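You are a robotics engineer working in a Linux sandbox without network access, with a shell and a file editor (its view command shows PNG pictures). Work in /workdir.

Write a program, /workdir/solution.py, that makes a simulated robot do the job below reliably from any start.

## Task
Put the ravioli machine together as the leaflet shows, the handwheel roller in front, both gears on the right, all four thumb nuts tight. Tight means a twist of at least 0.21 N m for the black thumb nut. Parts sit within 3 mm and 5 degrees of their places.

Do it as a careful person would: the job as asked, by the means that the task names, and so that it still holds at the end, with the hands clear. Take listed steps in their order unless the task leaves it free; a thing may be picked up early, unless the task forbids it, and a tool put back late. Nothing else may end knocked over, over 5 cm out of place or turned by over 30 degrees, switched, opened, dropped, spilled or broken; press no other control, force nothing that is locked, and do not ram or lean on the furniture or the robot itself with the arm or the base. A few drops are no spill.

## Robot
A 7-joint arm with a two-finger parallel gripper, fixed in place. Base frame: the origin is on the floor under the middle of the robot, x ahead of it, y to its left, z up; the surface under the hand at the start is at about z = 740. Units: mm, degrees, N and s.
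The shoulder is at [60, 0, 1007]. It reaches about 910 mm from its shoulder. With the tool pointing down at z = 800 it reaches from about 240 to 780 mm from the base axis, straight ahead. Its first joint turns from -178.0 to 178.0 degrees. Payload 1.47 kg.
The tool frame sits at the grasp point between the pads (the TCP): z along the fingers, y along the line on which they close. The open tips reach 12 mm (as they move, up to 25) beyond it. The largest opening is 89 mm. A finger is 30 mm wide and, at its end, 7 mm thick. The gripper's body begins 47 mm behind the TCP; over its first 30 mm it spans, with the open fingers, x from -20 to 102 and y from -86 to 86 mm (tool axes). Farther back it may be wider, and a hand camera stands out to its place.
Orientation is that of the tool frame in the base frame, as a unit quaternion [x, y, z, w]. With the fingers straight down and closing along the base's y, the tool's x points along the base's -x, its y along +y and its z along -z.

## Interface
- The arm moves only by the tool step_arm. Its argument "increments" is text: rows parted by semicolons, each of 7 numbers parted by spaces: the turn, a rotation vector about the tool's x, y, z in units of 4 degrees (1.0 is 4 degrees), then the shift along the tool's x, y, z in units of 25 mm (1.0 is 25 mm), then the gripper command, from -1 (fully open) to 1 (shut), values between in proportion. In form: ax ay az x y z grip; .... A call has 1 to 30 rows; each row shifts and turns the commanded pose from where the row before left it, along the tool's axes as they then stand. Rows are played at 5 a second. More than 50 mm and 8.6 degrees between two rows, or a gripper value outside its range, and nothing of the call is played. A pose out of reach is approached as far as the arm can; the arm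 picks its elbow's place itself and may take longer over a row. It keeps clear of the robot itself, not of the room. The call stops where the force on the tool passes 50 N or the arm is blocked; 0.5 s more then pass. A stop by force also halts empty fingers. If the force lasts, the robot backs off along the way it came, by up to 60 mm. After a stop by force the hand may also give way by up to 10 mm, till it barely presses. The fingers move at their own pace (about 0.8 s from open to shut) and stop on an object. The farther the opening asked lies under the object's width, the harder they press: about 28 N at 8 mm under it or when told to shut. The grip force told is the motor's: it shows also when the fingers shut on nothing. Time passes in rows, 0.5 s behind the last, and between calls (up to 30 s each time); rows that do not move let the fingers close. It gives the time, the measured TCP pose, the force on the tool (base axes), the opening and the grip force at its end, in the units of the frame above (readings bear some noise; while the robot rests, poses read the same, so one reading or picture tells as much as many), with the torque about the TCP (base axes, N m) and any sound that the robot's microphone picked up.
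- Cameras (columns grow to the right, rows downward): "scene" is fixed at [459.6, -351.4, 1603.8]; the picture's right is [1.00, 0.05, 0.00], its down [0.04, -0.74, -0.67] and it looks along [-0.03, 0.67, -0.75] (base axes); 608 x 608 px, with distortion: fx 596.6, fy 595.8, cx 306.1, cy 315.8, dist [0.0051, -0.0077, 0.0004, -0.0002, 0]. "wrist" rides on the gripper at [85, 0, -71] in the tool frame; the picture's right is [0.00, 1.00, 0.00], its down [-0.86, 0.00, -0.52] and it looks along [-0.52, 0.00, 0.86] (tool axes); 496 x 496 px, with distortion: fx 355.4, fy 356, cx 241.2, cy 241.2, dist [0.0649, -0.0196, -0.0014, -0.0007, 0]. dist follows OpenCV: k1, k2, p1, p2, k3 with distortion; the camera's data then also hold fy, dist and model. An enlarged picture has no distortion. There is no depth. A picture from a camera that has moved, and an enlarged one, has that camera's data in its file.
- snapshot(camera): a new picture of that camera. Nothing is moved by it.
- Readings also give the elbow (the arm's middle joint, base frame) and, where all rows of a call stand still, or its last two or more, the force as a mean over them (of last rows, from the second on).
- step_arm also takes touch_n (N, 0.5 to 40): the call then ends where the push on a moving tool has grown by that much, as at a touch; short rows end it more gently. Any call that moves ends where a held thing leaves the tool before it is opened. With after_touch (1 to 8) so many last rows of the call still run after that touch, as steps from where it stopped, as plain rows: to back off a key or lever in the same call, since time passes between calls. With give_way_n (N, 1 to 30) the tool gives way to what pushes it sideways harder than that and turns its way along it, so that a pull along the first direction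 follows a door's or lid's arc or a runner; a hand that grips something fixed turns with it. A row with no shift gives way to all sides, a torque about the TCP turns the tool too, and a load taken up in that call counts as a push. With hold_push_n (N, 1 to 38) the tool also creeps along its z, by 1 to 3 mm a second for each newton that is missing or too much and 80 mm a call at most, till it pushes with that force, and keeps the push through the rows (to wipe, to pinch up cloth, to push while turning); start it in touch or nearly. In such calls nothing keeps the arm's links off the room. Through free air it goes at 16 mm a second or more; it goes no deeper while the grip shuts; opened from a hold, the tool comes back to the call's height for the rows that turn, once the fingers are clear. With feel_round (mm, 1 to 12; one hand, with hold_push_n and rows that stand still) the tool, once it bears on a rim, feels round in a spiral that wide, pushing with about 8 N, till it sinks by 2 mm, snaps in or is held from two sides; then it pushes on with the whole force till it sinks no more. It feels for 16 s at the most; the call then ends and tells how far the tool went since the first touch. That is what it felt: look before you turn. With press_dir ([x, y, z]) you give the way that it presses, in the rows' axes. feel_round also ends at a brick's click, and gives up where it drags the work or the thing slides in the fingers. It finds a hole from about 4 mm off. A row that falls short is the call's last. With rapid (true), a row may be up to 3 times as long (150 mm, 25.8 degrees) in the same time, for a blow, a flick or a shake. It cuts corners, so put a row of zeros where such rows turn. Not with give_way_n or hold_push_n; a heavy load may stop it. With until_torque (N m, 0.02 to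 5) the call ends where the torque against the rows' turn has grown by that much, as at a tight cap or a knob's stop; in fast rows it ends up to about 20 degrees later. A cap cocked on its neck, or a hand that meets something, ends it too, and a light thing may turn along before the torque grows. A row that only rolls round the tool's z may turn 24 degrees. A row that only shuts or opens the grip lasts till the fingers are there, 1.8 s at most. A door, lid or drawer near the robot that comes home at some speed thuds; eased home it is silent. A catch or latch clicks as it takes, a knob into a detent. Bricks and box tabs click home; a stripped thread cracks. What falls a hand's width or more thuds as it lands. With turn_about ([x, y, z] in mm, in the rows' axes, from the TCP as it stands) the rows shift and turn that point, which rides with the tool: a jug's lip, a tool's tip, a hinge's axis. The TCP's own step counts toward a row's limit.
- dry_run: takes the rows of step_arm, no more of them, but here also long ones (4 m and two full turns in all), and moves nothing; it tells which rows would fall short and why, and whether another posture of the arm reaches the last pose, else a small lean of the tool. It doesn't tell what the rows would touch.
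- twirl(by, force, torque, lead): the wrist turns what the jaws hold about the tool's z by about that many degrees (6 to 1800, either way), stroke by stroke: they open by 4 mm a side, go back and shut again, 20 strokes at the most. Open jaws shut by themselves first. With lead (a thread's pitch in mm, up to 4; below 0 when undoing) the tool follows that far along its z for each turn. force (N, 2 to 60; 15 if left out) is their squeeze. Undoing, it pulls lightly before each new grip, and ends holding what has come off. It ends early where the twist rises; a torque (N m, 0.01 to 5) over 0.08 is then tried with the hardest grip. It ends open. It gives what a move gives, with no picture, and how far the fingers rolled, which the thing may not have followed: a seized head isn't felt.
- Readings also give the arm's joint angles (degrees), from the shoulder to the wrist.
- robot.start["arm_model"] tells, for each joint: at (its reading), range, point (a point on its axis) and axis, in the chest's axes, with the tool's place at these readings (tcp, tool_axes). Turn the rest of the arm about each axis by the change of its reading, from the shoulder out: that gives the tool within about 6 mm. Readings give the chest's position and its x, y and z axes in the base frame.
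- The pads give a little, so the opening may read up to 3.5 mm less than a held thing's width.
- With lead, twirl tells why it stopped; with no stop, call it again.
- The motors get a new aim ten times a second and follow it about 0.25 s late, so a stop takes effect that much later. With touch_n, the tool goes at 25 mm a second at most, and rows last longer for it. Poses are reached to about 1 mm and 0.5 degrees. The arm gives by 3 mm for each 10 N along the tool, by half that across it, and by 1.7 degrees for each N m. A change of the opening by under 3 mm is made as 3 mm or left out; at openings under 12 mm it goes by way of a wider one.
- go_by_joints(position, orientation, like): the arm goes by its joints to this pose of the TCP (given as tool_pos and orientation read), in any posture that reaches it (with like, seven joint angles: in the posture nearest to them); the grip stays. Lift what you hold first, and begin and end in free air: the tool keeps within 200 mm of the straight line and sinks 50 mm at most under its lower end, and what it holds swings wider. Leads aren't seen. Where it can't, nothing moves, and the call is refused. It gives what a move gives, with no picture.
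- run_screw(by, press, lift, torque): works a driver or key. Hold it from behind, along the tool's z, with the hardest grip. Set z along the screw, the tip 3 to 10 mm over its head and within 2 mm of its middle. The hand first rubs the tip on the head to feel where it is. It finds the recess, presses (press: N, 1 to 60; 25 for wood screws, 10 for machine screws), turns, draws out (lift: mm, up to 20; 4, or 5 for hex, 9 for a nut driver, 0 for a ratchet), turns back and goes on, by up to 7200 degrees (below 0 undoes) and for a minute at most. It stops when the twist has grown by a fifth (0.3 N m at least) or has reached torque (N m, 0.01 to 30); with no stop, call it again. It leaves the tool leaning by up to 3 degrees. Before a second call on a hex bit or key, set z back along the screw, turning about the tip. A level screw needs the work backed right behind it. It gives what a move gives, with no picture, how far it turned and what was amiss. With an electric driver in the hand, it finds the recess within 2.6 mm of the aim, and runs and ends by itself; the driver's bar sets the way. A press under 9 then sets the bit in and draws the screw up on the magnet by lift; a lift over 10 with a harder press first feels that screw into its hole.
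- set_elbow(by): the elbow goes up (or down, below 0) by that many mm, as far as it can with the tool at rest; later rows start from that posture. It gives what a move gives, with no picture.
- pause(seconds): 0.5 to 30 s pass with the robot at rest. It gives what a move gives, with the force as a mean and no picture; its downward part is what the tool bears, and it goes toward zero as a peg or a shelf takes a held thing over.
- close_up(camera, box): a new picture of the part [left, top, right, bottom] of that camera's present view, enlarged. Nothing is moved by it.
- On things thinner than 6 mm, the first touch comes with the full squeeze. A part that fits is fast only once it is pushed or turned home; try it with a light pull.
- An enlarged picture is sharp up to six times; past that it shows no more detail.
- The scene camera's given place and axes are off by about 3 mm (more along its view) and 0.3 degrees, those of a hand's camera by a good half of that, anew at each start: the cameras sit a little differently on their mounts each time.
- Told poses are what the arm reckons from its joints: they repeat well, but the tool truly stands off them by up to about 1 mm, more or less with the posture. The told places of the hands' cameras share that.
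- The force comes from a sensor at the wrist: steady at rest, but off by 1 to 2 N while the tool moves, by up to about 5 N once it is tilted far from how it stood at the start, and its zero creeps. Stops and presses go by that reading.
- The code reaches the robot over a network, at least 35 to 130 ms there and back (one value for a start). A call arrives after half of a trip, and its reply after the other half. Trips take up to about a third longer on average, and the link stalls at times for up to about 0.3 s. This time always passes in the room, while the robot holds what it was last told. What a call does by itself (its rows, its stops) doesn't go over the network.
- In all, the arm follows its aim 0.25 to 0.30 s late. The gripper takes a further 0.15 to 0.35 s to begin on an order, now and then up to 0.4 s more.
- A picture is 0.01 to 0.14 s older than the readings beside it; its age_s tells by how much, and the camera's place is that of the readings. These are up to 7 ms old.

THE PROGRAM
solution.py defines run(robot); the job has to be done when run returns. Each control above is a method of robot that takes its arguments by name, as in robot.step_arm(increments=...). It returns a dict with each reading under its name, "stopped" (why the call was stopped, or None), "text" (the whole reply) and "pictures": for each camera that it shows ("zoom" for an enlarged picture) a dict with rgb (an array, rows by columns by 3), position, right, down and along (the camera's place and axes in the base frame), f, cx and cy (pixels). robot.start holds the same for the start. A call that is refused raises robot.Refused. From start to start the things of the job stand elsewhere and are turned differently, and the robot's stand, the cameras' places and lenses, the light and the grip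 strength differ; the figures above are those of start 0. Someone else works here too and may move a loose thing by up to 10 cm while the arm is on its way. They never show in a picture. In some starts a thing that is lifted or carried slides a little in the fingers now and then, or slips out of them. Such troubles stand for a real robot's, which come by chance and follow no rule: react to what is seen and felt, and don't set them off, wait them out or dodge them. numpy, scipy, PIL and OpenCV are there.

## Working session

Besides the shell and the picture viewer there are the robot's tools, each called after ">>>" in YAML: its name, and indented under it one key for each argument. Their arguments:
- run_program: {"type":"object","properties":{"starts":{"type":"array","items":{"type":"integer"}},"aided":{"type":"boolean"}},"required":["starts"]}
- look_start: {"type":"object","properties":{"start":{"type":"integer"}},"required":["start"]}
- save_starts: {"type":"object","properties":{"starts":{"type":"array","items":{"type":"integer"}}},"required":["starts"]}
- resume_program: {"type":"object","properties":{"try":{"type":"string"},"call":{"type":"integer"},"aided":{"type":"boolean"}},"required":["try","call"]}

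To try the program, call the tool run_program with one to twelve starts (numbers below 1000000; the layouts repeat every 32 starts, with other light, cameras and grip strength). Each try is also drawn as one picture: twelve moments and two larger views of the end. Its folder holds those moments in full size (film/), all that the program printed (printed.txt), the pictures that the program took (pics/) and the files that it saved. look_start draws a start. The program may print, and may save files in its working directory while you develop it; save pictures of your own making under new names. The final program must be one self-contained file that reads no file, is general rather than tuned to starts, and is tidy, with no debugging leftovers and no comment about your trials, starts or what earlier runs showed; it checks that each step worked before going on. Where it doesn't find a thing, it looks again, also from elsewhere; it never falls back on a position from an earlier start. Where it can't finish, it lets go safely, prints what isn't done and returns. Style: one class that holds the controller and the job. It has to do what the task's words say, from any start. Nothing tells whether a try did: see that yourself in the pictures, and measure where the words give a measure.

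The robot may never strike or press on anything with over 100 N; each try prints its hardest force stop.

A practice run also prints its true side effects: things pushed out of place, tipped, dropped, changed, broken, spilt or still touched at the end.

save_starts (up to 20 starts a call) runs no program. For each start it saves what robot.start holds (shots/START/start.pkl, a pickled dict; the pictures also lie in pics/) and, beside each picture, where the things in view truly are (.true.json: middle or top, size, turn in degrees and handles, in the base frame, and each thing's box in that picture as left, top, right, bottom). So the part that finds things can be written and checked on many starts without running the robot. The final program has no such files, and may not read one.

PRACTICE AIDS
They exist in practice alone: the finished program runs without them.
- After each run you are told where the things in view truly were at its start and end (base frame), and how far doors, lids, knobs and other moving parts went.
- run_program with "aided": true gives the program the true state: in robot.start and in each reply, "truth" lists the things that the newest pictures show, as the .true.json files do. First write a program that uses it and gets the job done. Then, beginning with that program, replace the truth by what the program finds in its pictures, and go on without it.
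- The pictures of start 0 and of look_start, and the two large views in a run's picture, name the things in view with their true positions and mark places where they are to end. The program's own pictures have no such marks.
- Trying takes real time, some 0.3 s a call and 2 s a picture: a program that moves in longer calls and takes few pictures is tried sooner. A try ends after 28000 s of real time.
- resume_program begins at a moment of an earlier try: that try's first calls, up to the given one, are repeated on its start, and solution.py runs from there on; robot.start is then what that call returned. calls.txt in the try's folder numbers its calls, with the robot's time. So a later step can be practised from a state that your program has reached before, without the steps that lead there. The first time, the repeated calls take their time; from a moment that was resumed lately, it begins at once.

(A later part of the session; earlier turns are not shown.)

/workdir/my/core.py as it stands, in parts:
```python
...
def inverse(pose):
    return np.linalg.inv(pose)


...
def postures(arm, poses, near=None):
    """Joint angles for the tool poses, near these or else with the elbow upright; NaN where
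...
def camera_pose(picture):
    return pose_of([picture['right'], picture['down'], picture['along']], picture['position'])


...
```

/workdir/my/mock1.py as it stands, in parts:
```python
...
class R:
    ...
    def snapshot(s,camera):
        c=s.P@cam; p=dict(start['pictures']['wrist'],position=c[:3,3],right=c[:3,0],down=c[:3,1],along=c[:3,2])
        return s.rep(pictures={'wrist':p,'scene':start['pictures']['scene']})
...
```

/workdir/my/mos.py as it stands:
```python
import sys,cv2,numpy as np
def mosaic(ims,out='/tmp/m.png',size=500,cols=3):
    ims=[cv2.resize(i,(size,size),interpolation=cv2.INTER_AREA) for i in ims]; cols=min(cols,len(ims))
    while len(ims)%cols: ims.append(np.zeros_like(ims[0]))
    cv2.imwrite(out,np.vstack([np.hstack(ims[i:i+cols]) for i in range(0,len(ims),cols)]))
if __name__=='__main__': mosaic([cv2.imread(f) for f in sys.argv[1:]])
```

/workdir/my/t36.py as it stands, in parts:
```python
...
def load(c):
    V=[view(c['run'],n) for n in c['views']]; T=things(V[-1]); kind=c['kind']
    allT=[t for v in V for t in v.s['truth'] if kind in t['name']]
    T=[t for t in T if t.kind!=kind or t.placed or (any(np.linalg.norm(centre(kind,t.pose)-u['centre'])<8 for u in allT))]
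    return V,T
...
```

```bash
cd /workdir; sed -n 140,160p runs/037_start22/calls.txt | tr '\n' ';'; echo; ./my/lg 038 22 143 160 | cut -c1-150; cat > solution.py <<'E'
def run(robot):
    print(robot.start['text'])
    robot.snapshot(camera='scene')
E
```

```text
140 333.7 s step_arm;141 336.5 s step_arm;142 338.5 s step_arm;143 340.2 s go_by_joints;144 341.4 s go_by_joints;145 342.6 s go_by_joints;146 349.4 s step_arm;147 349.5 s snapshot;148 354.3 s step_arm;149 356.3 s step_arm;150 358.5 s step_arm;151 358.6 s snapshot;152 364.0 s step_arm;153 366.0 s step_arm;154 367.8 s go_by_joints;155 369.4 s step_arm;156 371.0 s go_by_joints;157 372.6 s step_arm;158 372.7 s snapshot;159 375.8 s go_by_joints;160 375.8 s snapshot;
   #143 352s step_ [-320.5   46.8  183.9] F[ 0.1  0.9 -3.4] w51.1 
REFUSED go_by_joints [ 14.7  -4.2   0.0 137.9 -70.5 -27.6 -38.0] from [ 63.8  30.3   2.1  84.5  -5.0  58.5 -62.4]
   #144 353s go_by [-58.2 100.6 271.8] F[ 0.6  0.7 -3.6] w51.1 
REFUSED go_by_joints [ 14.7  -4.2   0.0 137.9 -70.5 -27.6 -38.0] from [ 38.2  13.0   2.4 111.1 -37.2  16.0 -50.9]
   #145 355s go_by [ -2.4  51.3 297.3] F[ 0.2  1.0 -4.1] w51.1 
   #146 356s go_by [  0.4 -33.7 300.6] F[ 0.4  0.8 -4.3] w51.1 
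   #147 363s step_t [  0.3 -33.8 150.0] F[ 0.4  0.8 -3.4] w51.1 
in hand moved [-0.0  0.0 -0.6] [ 0.0  0.1 -0.0] credit 0.49 TRUE-ours [-1.5  0.2 -0.2] tilt 51
frame error [-0.4 -0.3  0.0] [0.0 0.0 0.0]
   #149 368s step_t [ -0.2 -32.8 101.5] F[ 0.5  0.6 -0.2] w51.1 
   #150 369s step_ [ -0.4 -32.8 100.5] F[0.5 0.6 0.1] w57.6 
   #151 371s step_ [  -0.5 -111.1  145.1] F[0.6 0.7 0.2] w57.6 
frame error [-0.4 -0.3  0.4] [0.0 0.0 0.1]
SEEN1 handwheel roller off [-0.2  0.1 -0.2] [ 0.0 -0.1 -0.5] credit 0.23 TRUE-ours [-1.9 -0.5 -0.0] tilt 47
   #153 373s step_ [  -0.5 -111.0  200.9] F[0.5 0.9 0.6] w57.6 
   #154 376s go_by [ 50.4 -58.5 255.3] F[0.0 0.6 0.6] w57.6 
   #155 377s step_ [ 51.4 -58.9 255.4] F[0.0 0.4 0.6] w87.6 
frame error [ 0.2  0.3 -0.0] [ 0.0 -0.0 -0.1]
SEEN2 handwheel roller off [-1.3 -0.3  0.1] [0.0 0.1 0.5] credit 0.51 TRUE-ours [-1.9 -0.5 -0.0] tilt 47
== #156 blue bearing -> [-85.0  26.5  98.0]  from [-410.9 -162.2   -0.0] w25 c1.0 tilt0 | seat drop 0.0 tilt0 (4s cpu)
   #157 383s step_ [ 51.5 -58.8 255.4] F[0.1 0.3 0.6] w35.2 
   #158 385s go_by [-411.4 -162.2  129.1] F[0.3 0.5 0.5] w35.2 
line_up moved [1.4 0.5 0.0] [  0.0   0.0 179.9] credit 0.67 TRUE-ours [-0.1 -1.0 -0.0] tilt 0
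   #160 390s step_t [-409.7 -161.4   39.0] F[0.3 0.8 0.5] w35.2 
```

>>> resume_program:
  try: "037_start22"
  call: 154

```text
start 22: the program ran to its end; ended at 369 s after 1 calls; force stops 0; side effects: none; picture: runs/039_start22/film.png
truly, at the start (base frame, mm): white lower bearing middle [58.0, 549.0, 751.0], turned -74.0 degrees; blue upper bearing middle [331.0, 441.0, 751.0], turned 70.0 degrees; white lower bearing middle [225.0, 382.0, 751.0], turned -131.0 degrees; blue upper bearing middle [125.0, 630.0, 751.0], turned -103.0 degrees; white lower bearing middle [219.0, 541.0, 751.0], turned -154.0 degrees; blue upper bearing middle [465.0, 472.0, 751.0], turned 26.0 degrees; white lower bearing middle [589.0, 457.0, 751.0], turned 87.0 degrees; blue upper bearing middle [126.0, 494.0, 751.0], turned -18.0 degrees; handwheel roller middle [333.0, 584.0, 776.0], turned -49.0 degrees; plain roller middle [403.0, 625.0, 776.0], turned -49.0 degrees; catch pan middle [817.0, -104.0, 750.0], turned -107.0 degrees; yellow finger guard middle [711.0, 81.0, 771.0], turned -52.0 degrees; clamp bar middle [555.0, 90.0, 754.0], turned -46.0 degrees; yellow finger guard middle [742.0, 105.0, 771.0], turned -52.0 degrees; clamp bar middle [599.0, 12.0, 754.0], turned -63.0 degrees; filling hopper middle [893.0, 199.0, 772.0], turned 27.0 degrees
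truly, at the end (base frame, mm): white lower bearing middle [452.0, 359.0, 827.0], turned -45.0 degrees; blue upper bearing middle [331.0, 441.0, 751.0], turned 70.0 degrees; white lower bearing middle [609.0, 277.0, 827.0], turned 135.0 degrees; blue upper bearing middle [125.0, 630.0, 751.0], turned -103.0 degrees; white lower bearing middle [489.0, 397.0, 827.0], turned 135.0 degrees; blue upper bearing middle [465.0, 472.0, 751.0], turned 26.0 degrees; white lower bearing middle [572.0, 240.0, 827.0], turned 135.0 degrees; blue upper bearing middle [126.0, 494.0, 751.0], turned -18.0 degrees; handwheel roller middle [507.0, 304.0, 838.0], turned -45.0 degrees; plain roller middle [554.0, 332.0, 838.0], turned -45.0 degrees; catch pan middle [530.0, 320.0, 758.0], turned -45.0 degrees; yellow finger guard middle [711.0, 81.0, 771.0], turned -52.0 degrees; clamp bar middle [555.0, 90.0, 754.0], turned -46.0 degrees; yellow finger guard middle [742.0, 105.0, 771.0], turned -52.0 degrees; clamp bar middle [599.0, 12.0, 754.0], turned -63.0 degrees; filling hopper middle [893.0, 199.0, 772.0], turned 27.0 degrees
time_s: 369.0
tool_pos: [125.0, 494.6, 894.0]
orientation: [0.813, 0.582, 0.0, 0.001]
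wrist_force: [0.4, 0.6, 0.5]
torque: [-0.08, 0.08, 0.01]
opening: 34.8
gripper_force: 0.1
joint angles: [79.9, 10.2, 2.8, 117.1, -0.8, 52.8, 11.9]
elbow: [76.0, 101.8, 1286.1]
chest position: [-0.0, 0.0, 1007.1]
chest axes: [[1.0, 0.0001, 0.0], [-0.0001, 1.0, 0.0], [0.0, 0.0, 1.0]]
```

```bash
cd /workdir; tail -8 runs/039_start22/calls.txt; python - <<'E'
import sys; sys.path.insert(0,'/workdir/my')
from sh import *
import json
S=pickle.load(open(sorted(glob.glob('runs/038_start22/state*'))[0],'rb')); Fi=inverse(S['frame'])
calls=[l.split() for l in open('runs/037_start22/calls.txt')]; snaps=[int(c[0]) for c in calls if c[3]=='snapshot']
fs=sorted(glob.glob('runs/037_start22/pics/*.json'))[2:]
for n,f in zip(snaps,fs):
    if 135<n<172:
        j=json.load(open(f)); T=Fi@camera_pose(j)@inverse(S['camera']); print(n,f[-14:],T[:3,3],T[:3,2],T[:3,0],postures(S['arm'],(S['frame']@T)[None]))
E
```

```text
148 354.4 s step_arm
149 356.6 s step_arm
150 358.8 s step_arm
151 358.8 s snapshot
152 364.3 s step_arm
153 366.2 s step_arm
154 369.0 s go_by_joints
155 369.1 s snapshot
138 166_wrist.json [-321.8   35.   134.1] [ 0.   0.1 -1. ] [-1.   0.1  0. ] [[ 65.8  31.1   0.   91.9  -4.1  50.2 -62.4]]
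147 178_wrist.json [ -0.3 -33.9 150.1] [-0.   0.9 -0.5] [-1. -0.  0.] [[ 21.9  19.4   0.  148.2 -26.9 -48.7 -83.5]]
151 183_wrist.json [   0.7 -110.5  145.6] [ 0.   0.9 -0.5] [-1.  0. -0.] [[ 15.4  14.4   0.  161.6 -30.7 -56.9 -87.7]]
158 190_wrist.json [-391.8 -145.4  236.6] [-0.3  0.3 -0.9] [-0.4  0.8  0.4] [[ 78.3  -7.7   0.  131.4   7.8  35.2  -0.5]]
160 193_wrist.json [-419.5 -169.   237.4] [-0.2 -0.2 -0.9] [-0.7 -0.7  0.3] [[  75.6    8.7    0.   105.3   19.4   72.3 -111.4]]
163 196_wrist.json [-410.5 -161.6  128.8] [ 0.  0. -1.] [-0.5  0.9 -0. ] [[ 82.4  12.4   0.  118.7  -0.1  49.   10.7]]
169 203_wrist.json [-85.4  26.9 172.6] [-0.  0. -1.] [0. 1. 0.] [[42.7 24.4  0.  93.9  0.2 61.2 -2.3]]
```

>>> resume_program:
  try: "037_start22"
  call: 153

```text
start 22: the program ran to its end; ended at 366 s after 1 calls; force stops 0; side effects: none; picture: runs/040_start22/film.png
truly, at the start (base frame, mm): white lower bearing middle [58.0, 549.0, 751.0], turned -74.0 degrees; blue upper bearing middle [331.0, 441.0, 751.0], turned 70.0 degrees; white lower bearing middle [225.0, 382.0, 751.0], turned -131.0 degrees; blue upper bearing middle [125.0, 630.0, 751.0], turned -103.0 degrees; white lower bearing middle [219.0, 541.0, 751.0], turned -154.0 degrees; blue upper bearing middle [465.0, 472.0, 751.0], turned 26.0 degrees; white lower bearing middle [589.0, 457.0, 751.0], turned 87.0 degrees; blue upper bearing middle [126.0, 494.0, 751.0], turned -18.0 degrees; handwheel roller middle [333.0, 584.0, 776.0], turned -49.0 degrees; plain roller middle [403.0, 625.0, 776.0], turned -49.0 degrees; catch pan middle [817.0, -104.0, 750.0], turned -107.0 degrees; yellow finger guard middle [711.0, 81.0, 771.0], turned -52.0 degrees; clamp bar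 middle [555.0, 90.0, 754.0], turned -46.0 degrees; yellow finger guard middle [742.0, 105.0, 771.0], turned -52.0 degrees; clamp bar middle [599.0, 12.0, 754.0], turned -63.0 degrees; filling hopper middle [893.0, 199.0, 772.0], turned 27.0 degrees
truly, at the end (base frame, mm): white lower bearing middle [452.0, 359.0, 827.0], turned -45.0 degrees; white lower bearing middle [609.0, 277.0, 827.0], turned 135.0 degrees; blue upper bearing middle [125.0, 630.0, 751.0], turned -103.0 degrees; white lower bearing middle [489.0, 397.0, 827.0], turned 135.0 degrees; blue upper bearing middle [465.0, 472.0, 751.0], turned 26.0 degrees; white lower bearing middle [572.0, 240.0, 827.0], turned 135.0 degrees; blue upper bearing middle [126.0, 494.0, 751.0], turned -18.0 degrees; handwheel roller middle [507.0, 304.0, 838.0], turned -45.0 degrees; plain roller middle [554.0, 332.0, 838.0], turned -45.0 degrees; catch pan middle [530.0, 320.0, 758.0], turned -45.0 degrees; yellow finger guard middle [711.0, 81.0, 771.0], turned -52.0 degrees; clamp bar middle [555.0, 90.0, 754.0], turned -46.0 degrees; yellow finger guard middle [742.0, 105.0, 771.0], turned -52.0 degrees; clamp bar middle [599.0, 12.0, 754.0], turned -63.0 degrees; filling hopper middle [893.0, 199.0, 772.0], turned 27.0 degrees; black thumb nut middle [353.0, 281.0, 749.0], turned -64.0 degrees
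time_s: 366.2
tool_pos: [452.1, 239.9, 981.2]
orientation: [0.332, 0.799, 0.463, 0.191]
wrist_force: [0.3, 0.6, 0.0]
torque: [-0.05, 0.07, -0.02]
opening: 34.8
gripper_force: 0.1
joint angles: [13.4, -8.8, -3.7, 159.0, -53.6, -38.0, -62.9]
elbow: [68.0, -2.2, 1305.1]
joints allow a turn about the tool's z of: [360.0, -110.0]
chest position: [-0.0, 0.0, 1007.1]
chest axes: [[1.0, 0.0, 0.0], [0.0, 1.0, 0.0], [0.0, 0.0, 1.0]]
```

```bash
cd /workdir; ls; ls src my | head -120; wc -l src/*.py my/core.py; cat src/build.sh
```

```text
my
pics
runs
shots
solution.py
src
start0
my:
__pycache__
a.png
b.png
bar.pkl
bar.png
blue.pkl
blue.png
c.png
core.py
d.png
data.py
dev.py
devrun.py
dr
ed.py
ex.py
f_frame.py
f_parts.py
fit.py
frame.pkl
frame2.pkl
guard.pkl
guard.png
guards.pkl
hopper.pkl
hopper.png
leaf.py
lg
mock0.py
mock1.py
mont.py
mos.py
o1.txt
o2.txt
pan.pkl
pan.png
pp
sb
sc0.png
sc1.png
sc2.png
sc3.png
sh.py
stats.py
stub_solution.py
surv.py
t1.py
t10.py
t11.py
t12.py
t13.py
t14.py
t15.py
t16.py
t17.py
t18.py
t19.py
t2.py
t20.py
t21.py
t22.py
t23.py
t3.py
t30.py
t31.py
t32.py
t33.py
t34.py
t35.py
t36.py
t37.py
t38.py
t39.py
t4.py
t40.py
t41.py
t42.py
t43.py
t44.py
t45.py
t46.py
t5.py
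t50.py
t51.py
t52.py
t53.py
t6.py
t7.py
t8.py
t9.py
things0.pkl
things1.pkl
things10.pkl
things11.pkl
things12.pkl
things13.pkl
things14.pkl
things15.pkl
things2.pkl
things3.pkl
things4.pkl
things5.pkl
things6.pkl
things7.pkl
things8.pkl
things9.pkl
versions
white.pkl
white.png

src:
build.sh
p1_geometry.py
p2_shapes.py
p3_vision.py
p4_arm.py
p5_kit.py
p6_plan.py
p7_find.py
   178 src/p1_geometry.py
   222 src/p2_shapes.py
   326 src/p3_vision.py
   111 src/p4_arm.py
   184 src/p5_kit.py
   241 src/p6_plan.py
   189 src/p7_find.py
   612 src/p8_job.py
  2063 my/core.py
  4126 total
#!/bin/bash
cd /workdir/src; cat p[0-9]_*.py > /workdir/my/core.py
```

```bash
cd /workdir/src; cat p1_*.py p2_*.py
```

```text
"""Put the ravioli machine together as the leaflet shows.

The program fits shape models to the edges in the hand camera's pictures, plans
each grip against those shapes and the arm's reach, sets each part in under a
force guard and looks again to see that it sits.  Units: mm, degrees, N.
"""
import itertools
from contextlib import suppress
from functools import lru_cache
from types import SimpleNamespace as Record

import cv2
import numpy as np
from scipy.spatial.transform import Rotation

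TABLE = 740.0
X, Y, Z = np.eye(3)
SIDES = (-1, 1)


# ---------------------------------------------------------------------------
# Poses (4 x 4 matrices)

def shift(x=0.0, y=0.0, z=0.0):
    pose = np.eye(4)
    pose[:3, 3] = x, y, z
    return pose


def turn(axis, degrees):
    pose = np.eye(4)
    pose[:3, :3] = cv2.Rodrigues(np.radians(degrees) * np.asarray(axis, float))[0]
    return pose


def pose_of(axes, origin):
    """The pose whose x, y and z axes are the rows of axes."""
    pose = shift(*origin)
    pose[:3, :3] = Rotation.from_matrix(np.transpose(axes)).as_matrix()
    return pose


def inverse(pose):
    return np.linalg.inv(pose)


def apply(pose, points):
    return np.asarray(points, float) @ pose[:3, :3].T + pose[:3, 3]


def unit(vectors):
    vectors = np.asarray(vectors, float)
    return vectors / (np.linalg.norm(vectors, axis=-1, keepdims=True) + 1e-12)


def rotation_vector(pose):
    return Rotation.from_matrix(pose[..., :3, :3]).as_rotvec(degrees=True)


def heading_of(pose):
    """How far a pose is turned about z."""
    sin, cos = pose[..., 1, 0] - pose[..., 0, 1], pose[..., 0, 0] + pose[..., 1, 1]
    return np.degrees(np.arctan2(sin, cos))


def apart(first, second):
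    """Distance and angle between two poses."""
    step = inverse(first) @ second
    return np.linalg.norm(step[:3, 3]), np.linalg.norm(rotation_vector(step))


# ---------------------------------------------------------------------------
# Solids: rows of centre (3), axes (9), half sizes (3) and 1 for a cylinder

def box(xs, ys, zs, is_round=0):
    limits = np.sort([xs, ys, zs], axis=1).astype(float)
    return np.r_[limits.mean(1), np.eye(3).ravel(), np.diff(limits)[:, 0] / 2, is_round][None]


def moved(solids, pose):
    solids = solids.copy()
    solids[:, :3] = apply(pose, solids[:, :3])
    solids[:, 3:12] = (solids[:, 3:12].reshape(-1, 3, 3) @ pose[:3, :3].T).reshape(-1, 9)
    return solids


def extents(solids):
    """Half sizes of the upright boxes around the solids."""
    return (solids[:, 12:15, None] * np.abs(solids[:, 3:12].reshape(-1, 3, 3))).sum(1)


def along(start, end, across=X):
    """A pose at start whose z axis points to end, and the distance to end."""
    way = np.subtract(end, start, dtype=float)
    side = unit(np.cross(way, across if abs(unit(way) @ across) < 0.9 else np.roll(across, 1)))
    return pose_of([np.cross(side, unit(way)), side, unit(way)], start), np.linalg.norm(way)


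def rod(start, end, radius):
    pose, length = along(start, end)
    return moved(box((-radius, radius), (-radius, radius), (0, length), 1), pose)


def beam(start, end, wide, thick, beyond=0):
    """A box from start to end that is wide along x."""
    pose, length = along(start, end)
    return moved(box((-wide / 2, wide / 2), (-thick / 2, thick / 2),
                     (-beyond, length + beyond)), pose)


def distance(solid, points):
    """Signed distance of the points from one solid."""
    local = np.abs((points - solid[:3]) @ solid[3:12].reshape(3, 3).T)
    if solid[15]:
        local[:, 0] = np.hypot(local[:, 0], local[:, 1])
        local[:, 1] = 0
    local -= solid[12:15]
    outside = np.maximum(local, 0)
    return np.sqrt(np.einsum('ij,ij->i', outside, outside)) + np.minimum(local.max(1), 0)


def clearances(solids, points, radii, most=30.0):
    """Least gap to the solids for each set of spheres (sets x spheres x 3), up to most."""
    flat = points.reshape(-1, 3)
    sizes = np.broadcast_to(radii, points.shape[:2]).ravel()
    owner = np.repeat(np.arange(len(points)), points.shape[1])
    gaps = np.full(len(points), float(most))
    columns, reach = np.ascontiguousarray(flat.T), sizes + most
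    for solid, extent in zip(solids, extents(solids)):
        near = np.flatnonzero(np.abs(columns[0] - solid[0]) < extent[0] + reach)
        for axis in (2, 1):
            near = near[np.abs(columns[axis, near] - solid[axis]) < extent[axis] + reach[near]]
        if len(near):
            np.minimum.at(gaps, owner[near], distance(solid, flat[near]) - sizes[near])
    return gaps


def hidden(solids, points, eye, grow):
    """Which points lie behind one of the solids (grown by so much), seen from the eye."""
    if not len(solids) or not len(points):
        return np.zeros(len(points), bool)
    axes = solids[:, 3:12].reshape(-1, 3, 3).transpose(0, 2, 1)
    half = np.maximum(solids[:, None, 12:15] + grow, 0.05)
    start = (points - solids[:, None, :3]) @ axes
    way = (eye - points) @ axes + 1e-9
    first, second = (-half - start) / way, (half - start) / way
    enter, leave = np.minimum(first, second).max(2), np.maximum(first, second).min(2)
    a = (way[..., :2] ** 2).sum(2)
    b = (way[..., :2] * start[..., :2]).sum(2)
    root = np.sqrt(np.maximum(b * b - a * ((start[..., :2] ** 2).sum(2) - half[..., 0] ** 2), 0))
    is_round = solids[:, 15:] > 0
    enter = np.where(is_round, np.maximum(enter, (-b - root) / a), enter)
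    leave = np.where(is_round, np.minimum(leave, (-b + root) / a), leave)
    return ((enter < leave) & (leave > 0) & (enter < 1)).any(0)


def surface(solid, spacing, inset=0.0):
    """Points on the surface of one solid."""
    half = np.maximum(solid[12:15] - inset, 0.01)
    steps = [np.linspace(-1, 1, int(np.ceil(2 * h / spacing)) + 1) for h in half]
    grid = np.stack(np.meshgrid(*steps), -1).reshape(-1, 3)
    grid = grid[np.abs(grid).max(1) > 0.999]
    if solid[15]:
        flat = grid[:, :2]
        flat *= np.abs(flat).max(1, keepdims=True) / (np.hypot(*flat.T)[:, None] + 1e-9)
    return (grid * half) @ solid[3:12].reshape(3, 3) + solid[:3]


def spheres(solids, finest=4.0):
    """Centres and radii of spheres that line the solids, the coarser the bulkier."""
    centres, radii = [], []
    for solid in solids:
        thinnest = solid[12:15].min()
        radius = 0.0 if thinnest < 5 else min(0.6 * thinnest, 10.0)
        centres.append(surface(solid, max(finest, 1.5 * radius), 0.85 * radius))
        radii.append(np.full(len(centres[-1]), radius))
    return np.vstack(centres), np.concatenate(radii)


# ---------------------------------------------------------------------------
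# Shapes: solids, the edges that show in a picture, and colours

def chain(corners, closed=True):
    corners = np.asarray(corners, float)
    edges = np.stack([corners, np.roll(corners, -1, 0)], 1)
    return edges if closed else edges[:-1]


def level(outline, z, closed=True):
    return chain(np.insert(np.asarray(outline, float), 2, z, 1), closed)


def prism(outline, axis, ends):
    faces = [np.insert(np.asarray(outline, float), axis, end, 1) for end in ends]
    return np.concatenate([chain(faces[0]), chain(faces[1]), np.stack(faces, 1)])


def rectangle(xs, ys):
    return [(xs[0], ys[0]), (xs[1], ys[0]), (xs[1], ys[1]), (xs[0], ys[1])]


def circle(centre, radius, axis=2):
    angles = np.linspace(0, 2 * np.pi, int(np.clip(2.5 * radius, 12, 36)), endpoint=False)
    outline = 1.01 * radius * np.c_[np.cos(angles), np.sin(angles)]
    return chain(np.insert(outline, axis, 0, 1) + centre)


def mirrored(edges, axis):
    return np.concatenate([edges, edges * (1 - 2 * np.eye(3)[axis])])


def both(limit):
    return -limit, limit


def samples(edges, spacing):
    """Points along the edges, and the way that the edge runs at each."""
    ways = edges[:, 1] - edges[:, 0]
    counts = np.maximum(1, np.round(np.linalg.norm(ways, axis=1) / spacing)).astype(int)
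    index = np.repeat(np.arange(len(edges)), counts)
    part = np.concatenate([(np.arange(n) + 0.5) / n for n in counts])
    return edges[index, 0] + ways[index] * part[:, None], unit(ways[index])


def shape(solids, edges, spacing, tubes=(), colours=(), walls=None):
    """tubes: (start, end, radius) of round bodies, whose outline depends on the view.
    colours: (name, solids).  walls: what hides the edges, if not the solids."""
    solids = np.vstack(solids)
    points, ways = samples(np.concatenate(edges), spacing)
    skins = {name: np.vstack([surface(solid, 2 * spacing, 1.0) for solid in np.vstack(bodies)])
             for name, bodies in colours}
    return Record(solids=solids, walls=solids if walls is None else np.vstack(walls),
                  points=points, ways=ways, spacing=spacing, tubes=tubes, skins=skins,
                  hull=spheres(solids, 2 * spacing))


def frame_shape():
    half = [(75, 8), (75, 120), (42, 120), (40, 117), (40, 76), (13, 76), (13, 117), (11, 120)]
    plate = half + [(-y, z) for y, z in half[::-1]]
    edges = [mirrored(prism(plate, 0, (77.2, 93)), 0), level(rectangle(both(100), both(85)), 5.5)]
    red, studs, tubes = [box(both(100), both(85), (0, 8))], [], []
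    for side in SIDES:
        xs = (77 * side, 93 * side)
        red += [box(xs, both(75), (0, 76)), box(xs, both(13), (76, 120)),
                box((100 * side, 118 * side), both(12), (0, 5)),
                box((67 * side, 77 * side), both(50), (8, 12)),
                box(both(66), (77 * side, 81 * side), (8, 12))]
        for end in SIDES:
            x, y = 85 * side, 60 * end
            red += [box(xs, (40 * end, 75 * end), (76, 120)),
                    box((71.2 * side, 77 * side), (y - 6, y + 6), (62, 118))]
            studs.append(rod((x, y, 120), (x, y, 148), 4))
            tubes.append(((x, y, 122), (x, y, 146), 4))
            edges.append(circle((x, y, 148), 3))
    return shape(red + studs, edges, 4.0, tubes, [('red', red)])


def bearing_shape(colour):
    """The white ones have their groove on top, the blue ones below."""
    grooved, plain, floor, wall = (22, 0, 15.7, 19.5) if colour == 'white' else (0, 22, 6.3, 2.5)
    ear = [(12.5, 6), (12.5, 16.5), (8.5, 16.5), (8.5, 13)]
    half = ear + [(-x, y) for x, y in ear[::-1]]
    groove = [(-6, grooved), (-6, wall), (-2.5, floor), (2.5, floor), (6, wall), (6, grooved)]
    edges = [mirrored(level(half, grooved), 1),
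             level(half + [(-x, -y) for x, y in half], plain),
             mirrored(chain([(12.5, y, z) for y, z in groove], False), 0),
             mirrored(chain([(-12.5, 2.5, floor), (12.5, 2.5, floor)], False), 1),
             mirrored(np.array([[(x, y, 2), (x, y, 20)] for x, y in half[1:3] + half[5:7]]), 1)]
    solids = [box(both(12.5), both(13), (plain, floor))]
    for side in SIDES:
        solids.append(box(both(12.5), (6 * side, 13 * side), (floor, grooved)))
        solids += [box((8.5 * end, 12.5 * end), (12 * side, 16.5 * side), (0, 22)) for end in SIDES]
    return shape(solids, edges, 1.5, colours=[(colour, solids)])


def roller_shape(handwheel):
    """The origin is the middle of the drum; the gear is at +x."""
    bodies = [(-50, 50, 26), (104, 114, 25.5), (-108 if handwheel else -99, 104, 6),
              (-71, -67, 9), (67, 71, 9)] + [(-128, -108.5, 25)] * handwheel
    solids = [rod((a, 0, 0), (b, 0, 0), radius) for a, b, radius in bodies]
    edges = [circle((x, 0, 0), radius, 0) for a, b, radius in bodies for x in (a, b)]
    tubes = [((a, 0, 0), (b, 0, 0), radius) for a, b, radius in bodies]
    colours = [('yellow', solids[1:2])] + [('black', solids[5:])] * handwheel
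    return shape(solids, edges, 3.0, tubes, colours)


def guard_shape():
    solids = [box(both(76), both(2), (0, 50))]
    outline = [(-76, 50), (76, 50), (76, 3), (73, 0), (-73, 0), (-76, 3)]
    return shape(solids, [prism(outline, 1, both(2))], 3.0, colours=[('yellow', solids)])


def bar_shape():
    solids = [box(both(12), both(75), (0, 12)), rod((0, 0, 12), (0, 0, 28), 4)]
    edges = [prism(rectangle(both(12), both(75)), 2, (0, 12)), circle((0, 0, 28), 2)]
    edges += [circle((0, 60 * side, z), 4.8) for side in SIDES for z in (0, 12)]
    return shape(solids, edges, 3.0, [((0, 0, 13), (0, 0, 24), 4)])


def nut_shape():
    knob, collar = rod((0, 0, 5), (0, 0, 19), 13), rod((0, 0, 0), (0, 0, 5), 9)
    angles = np.radians(np.arange(0, 360, 7.5))
    star = (13.25 + 1.25 * np.cos(8 * angles))[:, None] * np.c_[np.cos(angles), np.sin(angles)]
    edges = [level(star, 19), level(star, 5), circle((0, 0, 19), 4.7), circle((0, 0, 0), 9),
             circle((0, 0, 0), 4.7)]
    tubes = [((0, 0, 5), (0, 0, 19), 14), ((0, 0, 0), (0, 0, 5), 9)]
    return shape([rod((0, 0, 5), (0, 0, 19), 14.2), collar], edges, 1.5, tubes,
                 [('black', [knob]), ('yellow', [collar])], [knob, collar])


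def hopper_shape():
    edges = [level(rectangle(both(53), both(28)), 65), level(rectangle(both(50), both(25)), 65)]
    solids = []
    for side in SIDES:
        tab = [(56 * side, 14), (97 * side, 14), (97 * side, -14), (56 * side, -14)]
        edges += [level(tab, 3, False), circle((85 * side, 0, 3), 5),
                  mirrored(chain([(53, 28 * side, 65), (53, 16.5 * side, 0)], False), 0),
                  chain([(-53, 16.5 * side, 0), (53, 16.5 * side, 0)], False)]
        xs = (50 * side, 53 * side)
        solids += [beam((0, 15 * side, 0.3), (0, 26.5 * side, 64.7), 106, 3),
                   box((50 * side, 97 * side), both(14), (0, 3)),
                   box(xs, both(17), (0, 25)), box(xs, both(21), (25, 45)),
                   box(xs, both(25), (45, 65))]
    return shape(solids, edges, 3.0)


def pan_shape():
    corner = [(64.3, 67), (62, 72), (57, 74.3)]
    half = corner + [(-x, y) for x, y in corner[::-1]]
    outline = np.array(half + [(-x, -y) for x, y in half])
    solids = [box(both(65), both(75), (0, 2))]
    for side in SIDES:
        solids += [box((62 * side, 65 * side), both(75), (0, 20)),
                   box(both(65), (72 * side, 75 * side), (0, 20))]
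    return shape(solids, [level(outline, 20), level(rectangle(both(57.5), both(67.5)), 2.5)], 3.0)


def cradle_shape():
    wood = [box(both(90), both(65), (0, 6))]
    edges = [level(rectangle(both(90), both(65)), 6)]
    for side in SIDES:
        xs = (80 * side, 90 * side)
        wood.append(box(xs, both(65), (6, 30)))
        for ys in ((-65, -46.5), both(33.5), (46.5, 65)):
            wood.append(box(xs, ys, (30, 42)))
            edges.append(level(rectangle(xs, ys), 42))
    return shape(wood, edges, 3.0, colours=[('wood', wood)])


def leaflet_shape():
    lean = shift(z=6) @ turn(X, -30)
    sheet = np.insert(rectangle(both(210), (0, 298)), 1, 0, 1)
    return shape([moved(box(both(210), (0, 8), (0, 298)), lean), box(both(210), (0, 192), (0, 3))],
                 [chain(apply(lean, sheet))], 6.0)


def rack_shape():
    wood = [box(both(50), both(32), (0, 16))]
    return shape(wood, [prism(rectangle(both(50), both(32)), 2, (0, 16))], 3.0,
                 colours=[('wood', wood)])


SHAPES = {'frame': frame_shape(), 'leaflet': leaflet_shape(),
          'cradle': cradle_shape(), 'rack': rack_shape(),
          'pan': pan_shape(), 'white bearing': bearing_shape('white'),
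          'blue bearing': bearing_shape('blue'), 'plain roller': roller_shape(False),
          'handwheel roller': roller_shape(True), 'guard': guard_shape(), 'bar': bar_shape(),
          'nut': nut_shape(), 'hopper': hopper_shape()}


def solids_of(things, which='solids'):
    return np.vstack([np.empty((0, 16))] +
                     [moved(getattr(SHAPES[thing.kind], which), thing.pose) for thing in things])


# ---------------------------------------------------------------------------
# The hand, in the tool's axes

def fingertip(opening):
    """How far the tips reach beyond the TCP; the fingers swing on links."""
    return np.sqrt(50 ** 2 - (opening / 2 - 10.5) ** 2) - 24.9


@lru_cache(maxsize=None)
def hand_shape(opening):
    half, tip = opening / 2, fingertip(opening)
    solids = [box((-23, 27), both(50), (-100, -47)), box(both(32), both(46), (-140, -85)),
              rod((0, 0, -140), (0, 0, -230), 40), box((-57, -32), both(17), (-121, -79)),
              moved(box(both(13), both(14), both(13)), shift(90, 0, -81) @ turn(Y, -31)),
              rod((82, 0, -88), (33, 0, -121), 7)]
    for side in SIDES:
        joint, elbow = (0, side * (half + 11.5), tip - 46), (0, side * (half + 27), tip - 62)
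        knuckle = (0, side * (46 + 0.42 * opening), -43 - 0.27 * opening)
        solids += [box(both(16), (side * half, side * (half + 7)), (tip - 40, tip)),
                   box(both(8.5), (side * (half + 7), side * (half + 14)), (tip - 42, tip - 8)),
                   beam(joint, elbow, 28, 14, 6), beam(joint, (0, side * 18, -60), 28, 12),
                   beam(elbow, knuckle, 14, 12, 5), beam(knuckle, (0, side * 42, -80), 14, 12)]
    solids = np.vstack(solids)
    return Record(solids=solids, hull=spheres(solids))
```

```bash
cd /workdir/src; cat p4_*.py p5_*.py
```

```text
# ---------------------------------------------------------------------------
# The arm's kinematics, for many postures at once

def make_arm(start):
    model = start['arm_model']
    chest = pose_of(start['chest axes'], start['chest position'])
    arm = Record(at=np.array(model['at']), limits=np.array(model['range']),
                 points=apply(chest, model['point']), axes=unit(model['axis']) @ chest[:3, :3].T,
                 tool=tool_pose(start))
    arm.shoulder = arm.points[1]
    arm.links = np.linalg.norm(np.diff(arm.points[[1, 3, 5]], axis=0), axis=1)
    arm.stretch = arm.links.sum()
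    return arm


def tool_pose(reply):
    return pose_of(Rotation.from_quat(reply['orientation']).as_matrix().T, reply['tool_pos'])


def forward(arm, joints):
    """Tool poses, and a point and the axis of each joint."""
    link = np.tile(np.eye(4), (len(joints), 1, 1))
    points, axes = [], []
    for point, axis, angle in zip(arm.points, arm.axes, np.radians(joints - arm.at).T):
        points.append(link[:, :3, :3] @ point + link[:, :3, 3])
        axes.append(link[:, :3, :3] @ axis)
        twist = np.zeros((4, 4))
        twist[:3, :3], twist[:3, 3] = np.cross(np.eye(3), axis), np.cross(point, axis)
        link = link @ (np.eye(4) + np.sin(angle)[:, None, None] * twist
                       + (1 - np.cos(angle))[:, None, None] * (twist @ twist))
    return link @ arm.tool, np.stack(points, 1), np.stack(axes, 1)


def rough_postures(arm, poses):
    """Joint angles that would reach the poses if the tool leaned only in the arm's plane.
    For a level tool the forearm turns over, which keeps the wrist above the hand."""
    flange = poses[:, :3, 3] - 247 * poses[:, :3, 2] - arm.shoulder
    bearing = np.arctan2(flange[:, 1], flange[:, 0])
    outward = poses[:, 0, 2] * np.cos(bearing) + poses[:, 1, 2] * np.sin(bearing)
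    leftward = poses[:, 1, 2] * np.cos(bearing) - poses[:, 0, 2] * np.sin(bearing)
    is_level = poses[:, 2, 2] > -0.17
    lean = np.where(is_level, -np.pi / 2, np.arctan2(outward, -poses[:, 2, 2]))
    out = np.hypot(flange[:, 0], flange[:, 1]) - 76 * np.cos(lean)
    up = flange[:, 2] - 76 * np.sin(lean)
    upper, lower = arm.links
    bend = np.arccos(((out**2 + up**2 - upper**2 - lower**2) / (2 * upper * lower)).clip(-1, 0.97))
    shoulder = np.arctan2(out, up) - np.arctan2(lower * np.sin(bend), upper + lower * np.cos(bend))
    joints = np.zeros((len(poses), 7))
    joints[:, [0, 1, 3]] = np.degrees(np.c_[bearing, shoulder, bend]) + (0, -10, 23)
    joints[:, 4] = is_level * np.degrees(np.arctan2(leftward, -outward))
    joints[:, 5] = np.where(is_level, 90, 180 - np.degrees(lean) - joints[:, 1] - joints[:, 3])
    joints[:, 6] = heading_of(inverse(forward(arm, joints)[0]) @ poses)
    return joints


def postures(arm, poses, near=None):
    """Joint angles for the tool poses, near these or else with the elbow upright; NaN where
    there are none."""
    joints = rough_postures(arm, poses) if near is None else np.full((len(poses), 7), near, float)
    free, busy = [0, 1, 3, 4, 5, 6], np.arange(len(poses))
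    for _ in range(25):
        tool, points, axes = forward(arm, joints[busy])
        error = np.c_[poses[busy, :3, 3] - tool[:, :3, 3],
                      5 * rotation_vector(poses[busy] @ inverse(tool))]
        swept = np.radians(np.cross(axes, tool[:, None, :3, 3] - points))
        slope = np.concatenate([swept, 5 * axes], 2)[:, free]
        step = np.linalg.solve(slope @ slope.transpose(0, 2, 1) + 0.02 * np.eye(6),
                               slope @ error[..., None])[..., 0]
        joints[np.ix_(busy, free)] += step / np.maximum(1, np.abs(step).max(1, keepdims=True) / 25)
        busy = busy[np.abs(error).max(1) > 0.5]
        if not len(busy):
            break
    if near is None:
        joints[:, 6] = (joints[:, 6] + 180) % 360 - 180
    joints[busy] = np.nan
    return joints


def stretch(arm, joints):
    """How far the wrist is from the shoulder."""
    return np.linalg.norm(forward(arm, joints)[1][:, 5] - arm.shoulder, axis=1)


def strain(arm, joints):
    """How awkward each posture is; infinite where the arm should not take it."""
    known = np.nan_to_num(joints)
    reach = stretch(arm, known)
    _, shoulder, _, elbow, forearm, wrist, roll = known.T
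    spare = np.minimum(known - arm.limits[:, 0], arm.limits[:, 1] - known)

    def beyond(value, easy, hard):
        return np.maximum((value - easy) / (hard - easy), 0) ** 2

    cost = np.abs(roll) / 200 + 2 * (
        beyond(np.abs(roll), 110, 160) + beyond(np.abs(forearm), 45, 110)
        + beyond(np.abs(wrist), 35, 10) + beyond(-wrist, 50, 85) + beyond(-shoulder, 30, 65)
        + beyond(elbow, 145, 170) + beyond(reach, arm.stretch - 50, arm.stretch - 10))
    fine = ((spare[:, :6].min(1) > 8) & (spare[:, 6] > 15) & (reach < arm.stretch - 6)
            & ((np.abs(forearm) < 125) | (wrist > 25)) & ~np.isnan(joints).any(1))
    return np.where(fine, cost, np.inf)


def arm_spheres(arm, joints):
    """Spheres that cover the forearm and the wrist."""
    tool, points, _ = forward(arm, joints)
    elbow, wrist, top = points[:, 3], points[:, 5], tool[:, :3, 3] - 247 * tool[:, :3, 2]
    centres = [elbow + part * (wrist - elbow) for part in np.linspace(0, 1, 8)]
    return np.stack(centres + [(wrist + top) / 2, top], 1), np.array([70.0] * 8 + [60, 50])



# ---------------------------------------------------------------------------
# The kit: how each thing lies, how it can be held, and where it goes

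def spins(axis, count):
    return [turn(axis, 360 * index / count) for index in range(count)]


def pinch(edge, closing, entry, width, bites, offsets=(0,), steepest=60, cost=0.0, firm=True):
    """Grips on a body of this width, entered from the middle of one of its edges.  The fingers'
    foremost corner goes as deep as the bite; the first bite is the best.  A grip that is not
    firm will only do for moving the part to a better spot."""
    base = pose_of([np.cross(closing, entry), closing, entry], edge)
    pitches = range(-steepest, steepest + 1, 15)
    grips = []
    for bite, offset, pitch, flip in itertools.product(bites, offsets, pitches, spins(Z, 2)):
        sin = np.sin(np.radians(pitch))
        tips = base @ shift(offset + 15.5 * sin, 0, bite - 16 * abs(sin)) @ turn(Y, pitch) @ flip
        grips.append(Record(
            tool=tips @ shift(z=-fingertip(width)), width=width, firm=firm,
            cost=cost + abs(pitch) / 18 + abs(bite - bites[0]) / 6 + abs(offset) / 20))
    return grips


def roll_over(edge, down, aside, width):
    """Slanting grips to roll a part over one of its edges.  The fingers stay clear of the two
    faces that meet there, which look down and aside."""
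    grips = []
    for angle, flip in itertools.product(np.radians((30, 45, 60)), spins(Z, 2)):
        sin, cos, closing = np.sin(angle), np.cos(angle), np.cross(down, aside)
        entry = cos * down + sin * aside
        tips = edge - (2.5 + 16 * sin) * down - (2.5 + 16 * cos) * aside
        tool = pose_of([np.cross(closing, entry), closing, entry], tips - fingertip(width) * entry)
        grips.append(Record(tool=tool @ flip, width=width, firm=False, cost=3))
    return grips


def askew(size, rest, shallow=(4,)):
    """Grips from above, at any heading, on a block of this size that lies as rest says."""
    length, breadth, height = np.abs(rest[:3, :3]) @ size
    grips = []
    for spin in spins(Z, 24)[:12]:
        width = round(np.abs(spin[:2, 0]) @ (length, breadth))
        grips += pinch(apply(rest, size[2] / 2 * Z) + height / 2 * Z, spin[:3, 0], -Z, width,
                       height - np.array(shallow), cost=2, firm=False)
    for grip in grips:
        grip.tool = inverse(rest) @ grip.tool
    return grips


def lying(kind, axis, *angles):
    """A part turned by each of these angles and set down on the table."""
    points = np.vstack([surface(solid, 2) for solid in SHAPES[kind].solids])
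    poses = []
    for angle in angles:
        turned = apply(turn(axis, angle), points)
        poses.append(shift(*-turned[:, :2].mean(0), -turned[:, 2].min()) @ turn(axis, angle))
    return poses


BEARING_RESTS = [np.eye(4), shift(z=22) @ turn(X, 180), shift(-11, 0, 12.5) @ turn(Y, 90),
                 shift(0, 11, 16.5) @ turn(X, 90)]
NUT_RESTS = [np.eye(4), shift(z=19) @ turn(X, 180),
             shift(0, 12, 13.4) @ turn(X, 90) @ turn(Z, 22.5)]


def bearing_grips():
    grips = pinch(11 * Z + 16.5 * Y, X, -Y, 25, (19, 14), cost=1)
    grips += pinch(11 * Z + 12.5 * X, Y, -X, 33, (19,), cost=2)
    for edge, entry in ((22 * Z, -Z), (0 * Z, Z)):
        grips += pinch(edge, X, entry, 25, (14, 17, 11, 8)) + pinch(edge, Y, entry, 33, (17, 14))
        grips += roll_over(22 * Z - edge + 16.5 * Y, entry, Y, 25)
        grips += roll_over(22 * Z - edge + 12.5 * X, entry, X, 33)
    for rest in BEARING_RESTS:
        grips += askew((25, 33, 22), rest, (4, 9) if rest[2, 2] > 0.9 else (4,))
    return grips


def roller_grips():
    return pinch(0 * Z, Y, -Z, 52, (14, 9, 5), (0, -20, 20), 30)


def guard_grips():
    grips = pinch(50 * Z, Y, -Z, 4, (12, 17, 9), (0, -25, 25, -50, 50))
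    for steepest in (7, 30):
        grips += pinch(25 * Z + 2 * Y, Z, -Y, 50, (3.2,), (0, -35, 35, -68, 68), steepest, cost=4)
    return grips


def bar_grips():
    return (pinch(12 * Z, X, -Z, 24, (8.5,), (0, -20, 20, -40, 40), 45)
            + pinch(28 * Z, Y, -Z, 8, (14,), steepest=45, cost=5)
            + pinch((12, 0, 6), Z, -X, 12, (10,), (-23, 23, -40, 40), 45, firm=False))


def nut_grips():
    """The pads bear on two lobes each.  To be turned, a nut is held along its axis."""
    closing, other = turn(Z, 22.5)[:3, :2].T
    on_its_side = askew((27, 27, 19), NUT_RESTS[2] @ turn(Z, -22.5))
    for grip in on_its_side:
        grip.tool = turn(Z, -22.5) @ grip.tool
    return (on_its_side + pinch(19 * Z, closing, -Z, 27, (15,), steepest=0)
            + pinch(19 * Z, closing, -Z, 27, (15, 11), firm=False)
            + pinch(0 * Z, closing, Z, 27, (15,), firm=False)
            + pinch(12 * Z + 13.4 * other, closing, -other, 27, (20,), cost=1, firm=False)
            + roll_over(13.4 * other, -Z, other, 27)
            + roll_over(19 * Z + 13.4 * other, Z, other, 27))


def pan_grips():
    return (pinch((0, 73.5, 20), Y, -Z, 3, (13, 16), (0, -20, 20, -40, 40), 45)
            + pinch((63.5, 0, 20), X, -Z, 3, (13, 16), (0, -20, 20, -40, 40), 45))


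def hopper_grips():
    slant = unit((0, -11.5, -64.4))
    return (pinch(65 * Z, Y, -Z, 56, (20,), (0, -20, 20))
            + pinch((0, 26.5, 65), np.cross(X, slant), slant, 3, (18,), (0, -20, 20), cost=1)
            + pinch((51.5, 0, 65), X, -Z, 3, (15,), cost=2)
            + pinch((0, 15, 0), np.cross(X, slant), -slant, 3, (18,), steepest=30, firm=False)
            + pinch((0, 14, 1.5), Z, -Y, 3, (18,), (-76, 76), 45, firm=False))


def kit(count, headings, cell, height=0, grips=(), twins=spins(Z, 2), rests=(np.eye(4),),
        leans=(), brinks=(), squeeze=8, drop=0, landing=(0, 0, 0), rocks=(0,), button=None):
    """count, headings, cell, height: how many there are, and how to search for them.
    twins: turns that leave the part as it is.  rests: how it can lie on the table.
    leans: how it can lean on other things.
    brinks: how it can be set on an edge, to topple the right way up.
    squeeze: how far under its width the jaws are told to go while they carry it.
    drop: how far it may slide into its seat after the fingers let go.
    landing: where it is let go, from its seat.  rocks: how the pads may lean to it.
    button: where a finger can press it down."""
    return Record(count=count, headings=headings, cell=cell, usual=shift(z=height), grips=grips,
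                  twins=np.array(twins), rests=list(rests), leans=list(leans), brinks=list(brinks),
                  squeeze=squeeze, drop=drop, landing=shift(*landing), rocks=rocks, button=button)


def bearing_kit(**more):
    return kit(4, range(0, 180, 10), 1.5, grips=bearing_grips(), squeeze=4, rests=BEARING_RESTS,
               rocks=(0, -5, 5, -10, 10, -15, 15), **more)


def roller_kit():
    return kit(1, range(0, 360, 3), 2.5, 36, roller_grips(), spins(X, 48), [shift(z=26)], drop=3,
               button=(0, 0, 25))


KIT = {
    'frame': kit(1, range(0, 180, 2), 3.0),
    'leaflet': kit(1, range(-30, 31, 2), 4.0),
    'handwheel roller': roller_kit(),
    'plain roller': roller_kit(),
    'cradle': kit(1, range(0, 180, 3), 2.5),
    'guard': kit(2, range(0, 180, 2), 2.0, 6, guard_grips(), drop=15, button=(0, 0, 49),
                 rocks=(0, -4, 4, -7, 7, -10, 10, -13, 13, -17, 17),
                 rests=[np.eye(4), shift(0, 25, 2) @ turn(X, 90)], leans=lying('guard', X, 30, 60)),
    'rack': kit(1, range(0, 180, 4), 2.5),
    'pan': kit(1, range(0, 180, 3), 2.5, grips=pan_grips(), landing=(0, -22, 4)),
    'hopper': kit(1, range(0, 180, 3), 2.0, grips=hopper_grips(), brinks=lying('hopper', X, 130),
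                  rests=lying('hopper', X, 0, 80, 180), leans=lying('hopper', X, 30, 58)),
    'bar': kit(2, range(0, 180, 3), 2.0, grips=bar_grips(), button=(0, 0, 27),
               rests=lying('bar', Y, 0, 90, 120), brinks=lying('bar', Y, 48)),
    'blue bearing': bearing_kit(drop=16, button=(0, 0, 21)),
    'white bearing': bearing_kit(),
    'nut': kit(4, range(0, 45, 11), 1.5, grips=nut_grips(), twins=spins(Z, 8), squeeze=4,
               landing=(0, 0, 8), rests=NUT_RESTS)}


def corners(y, z):
    return [shift(85 * side, y * end, z) for side in SIDES for end in (1, -1)]


# The leaflet's steps, in the frame's axes: x to the right, y to the back.
STEPS = [('pan', [shift(z=8)]),
         ('white bearing', corners(26.5, 76)),
         ('plain roller', [shift(0, 26.5, 98)]),
         ('handwheel roller', [shift(0, -26.5, 98)]),
         ('blue bearing', corners(26.5, 98)),
         ('guard', [shift(0, 60, 68), shift(0, -60, 68)]),
         ('bar', [shift(-85, 0, 120), shift(85, 0, 120)]),
         ('nut', corners(60, 132)),
         ('hopper', [shift(z=132)])]
```

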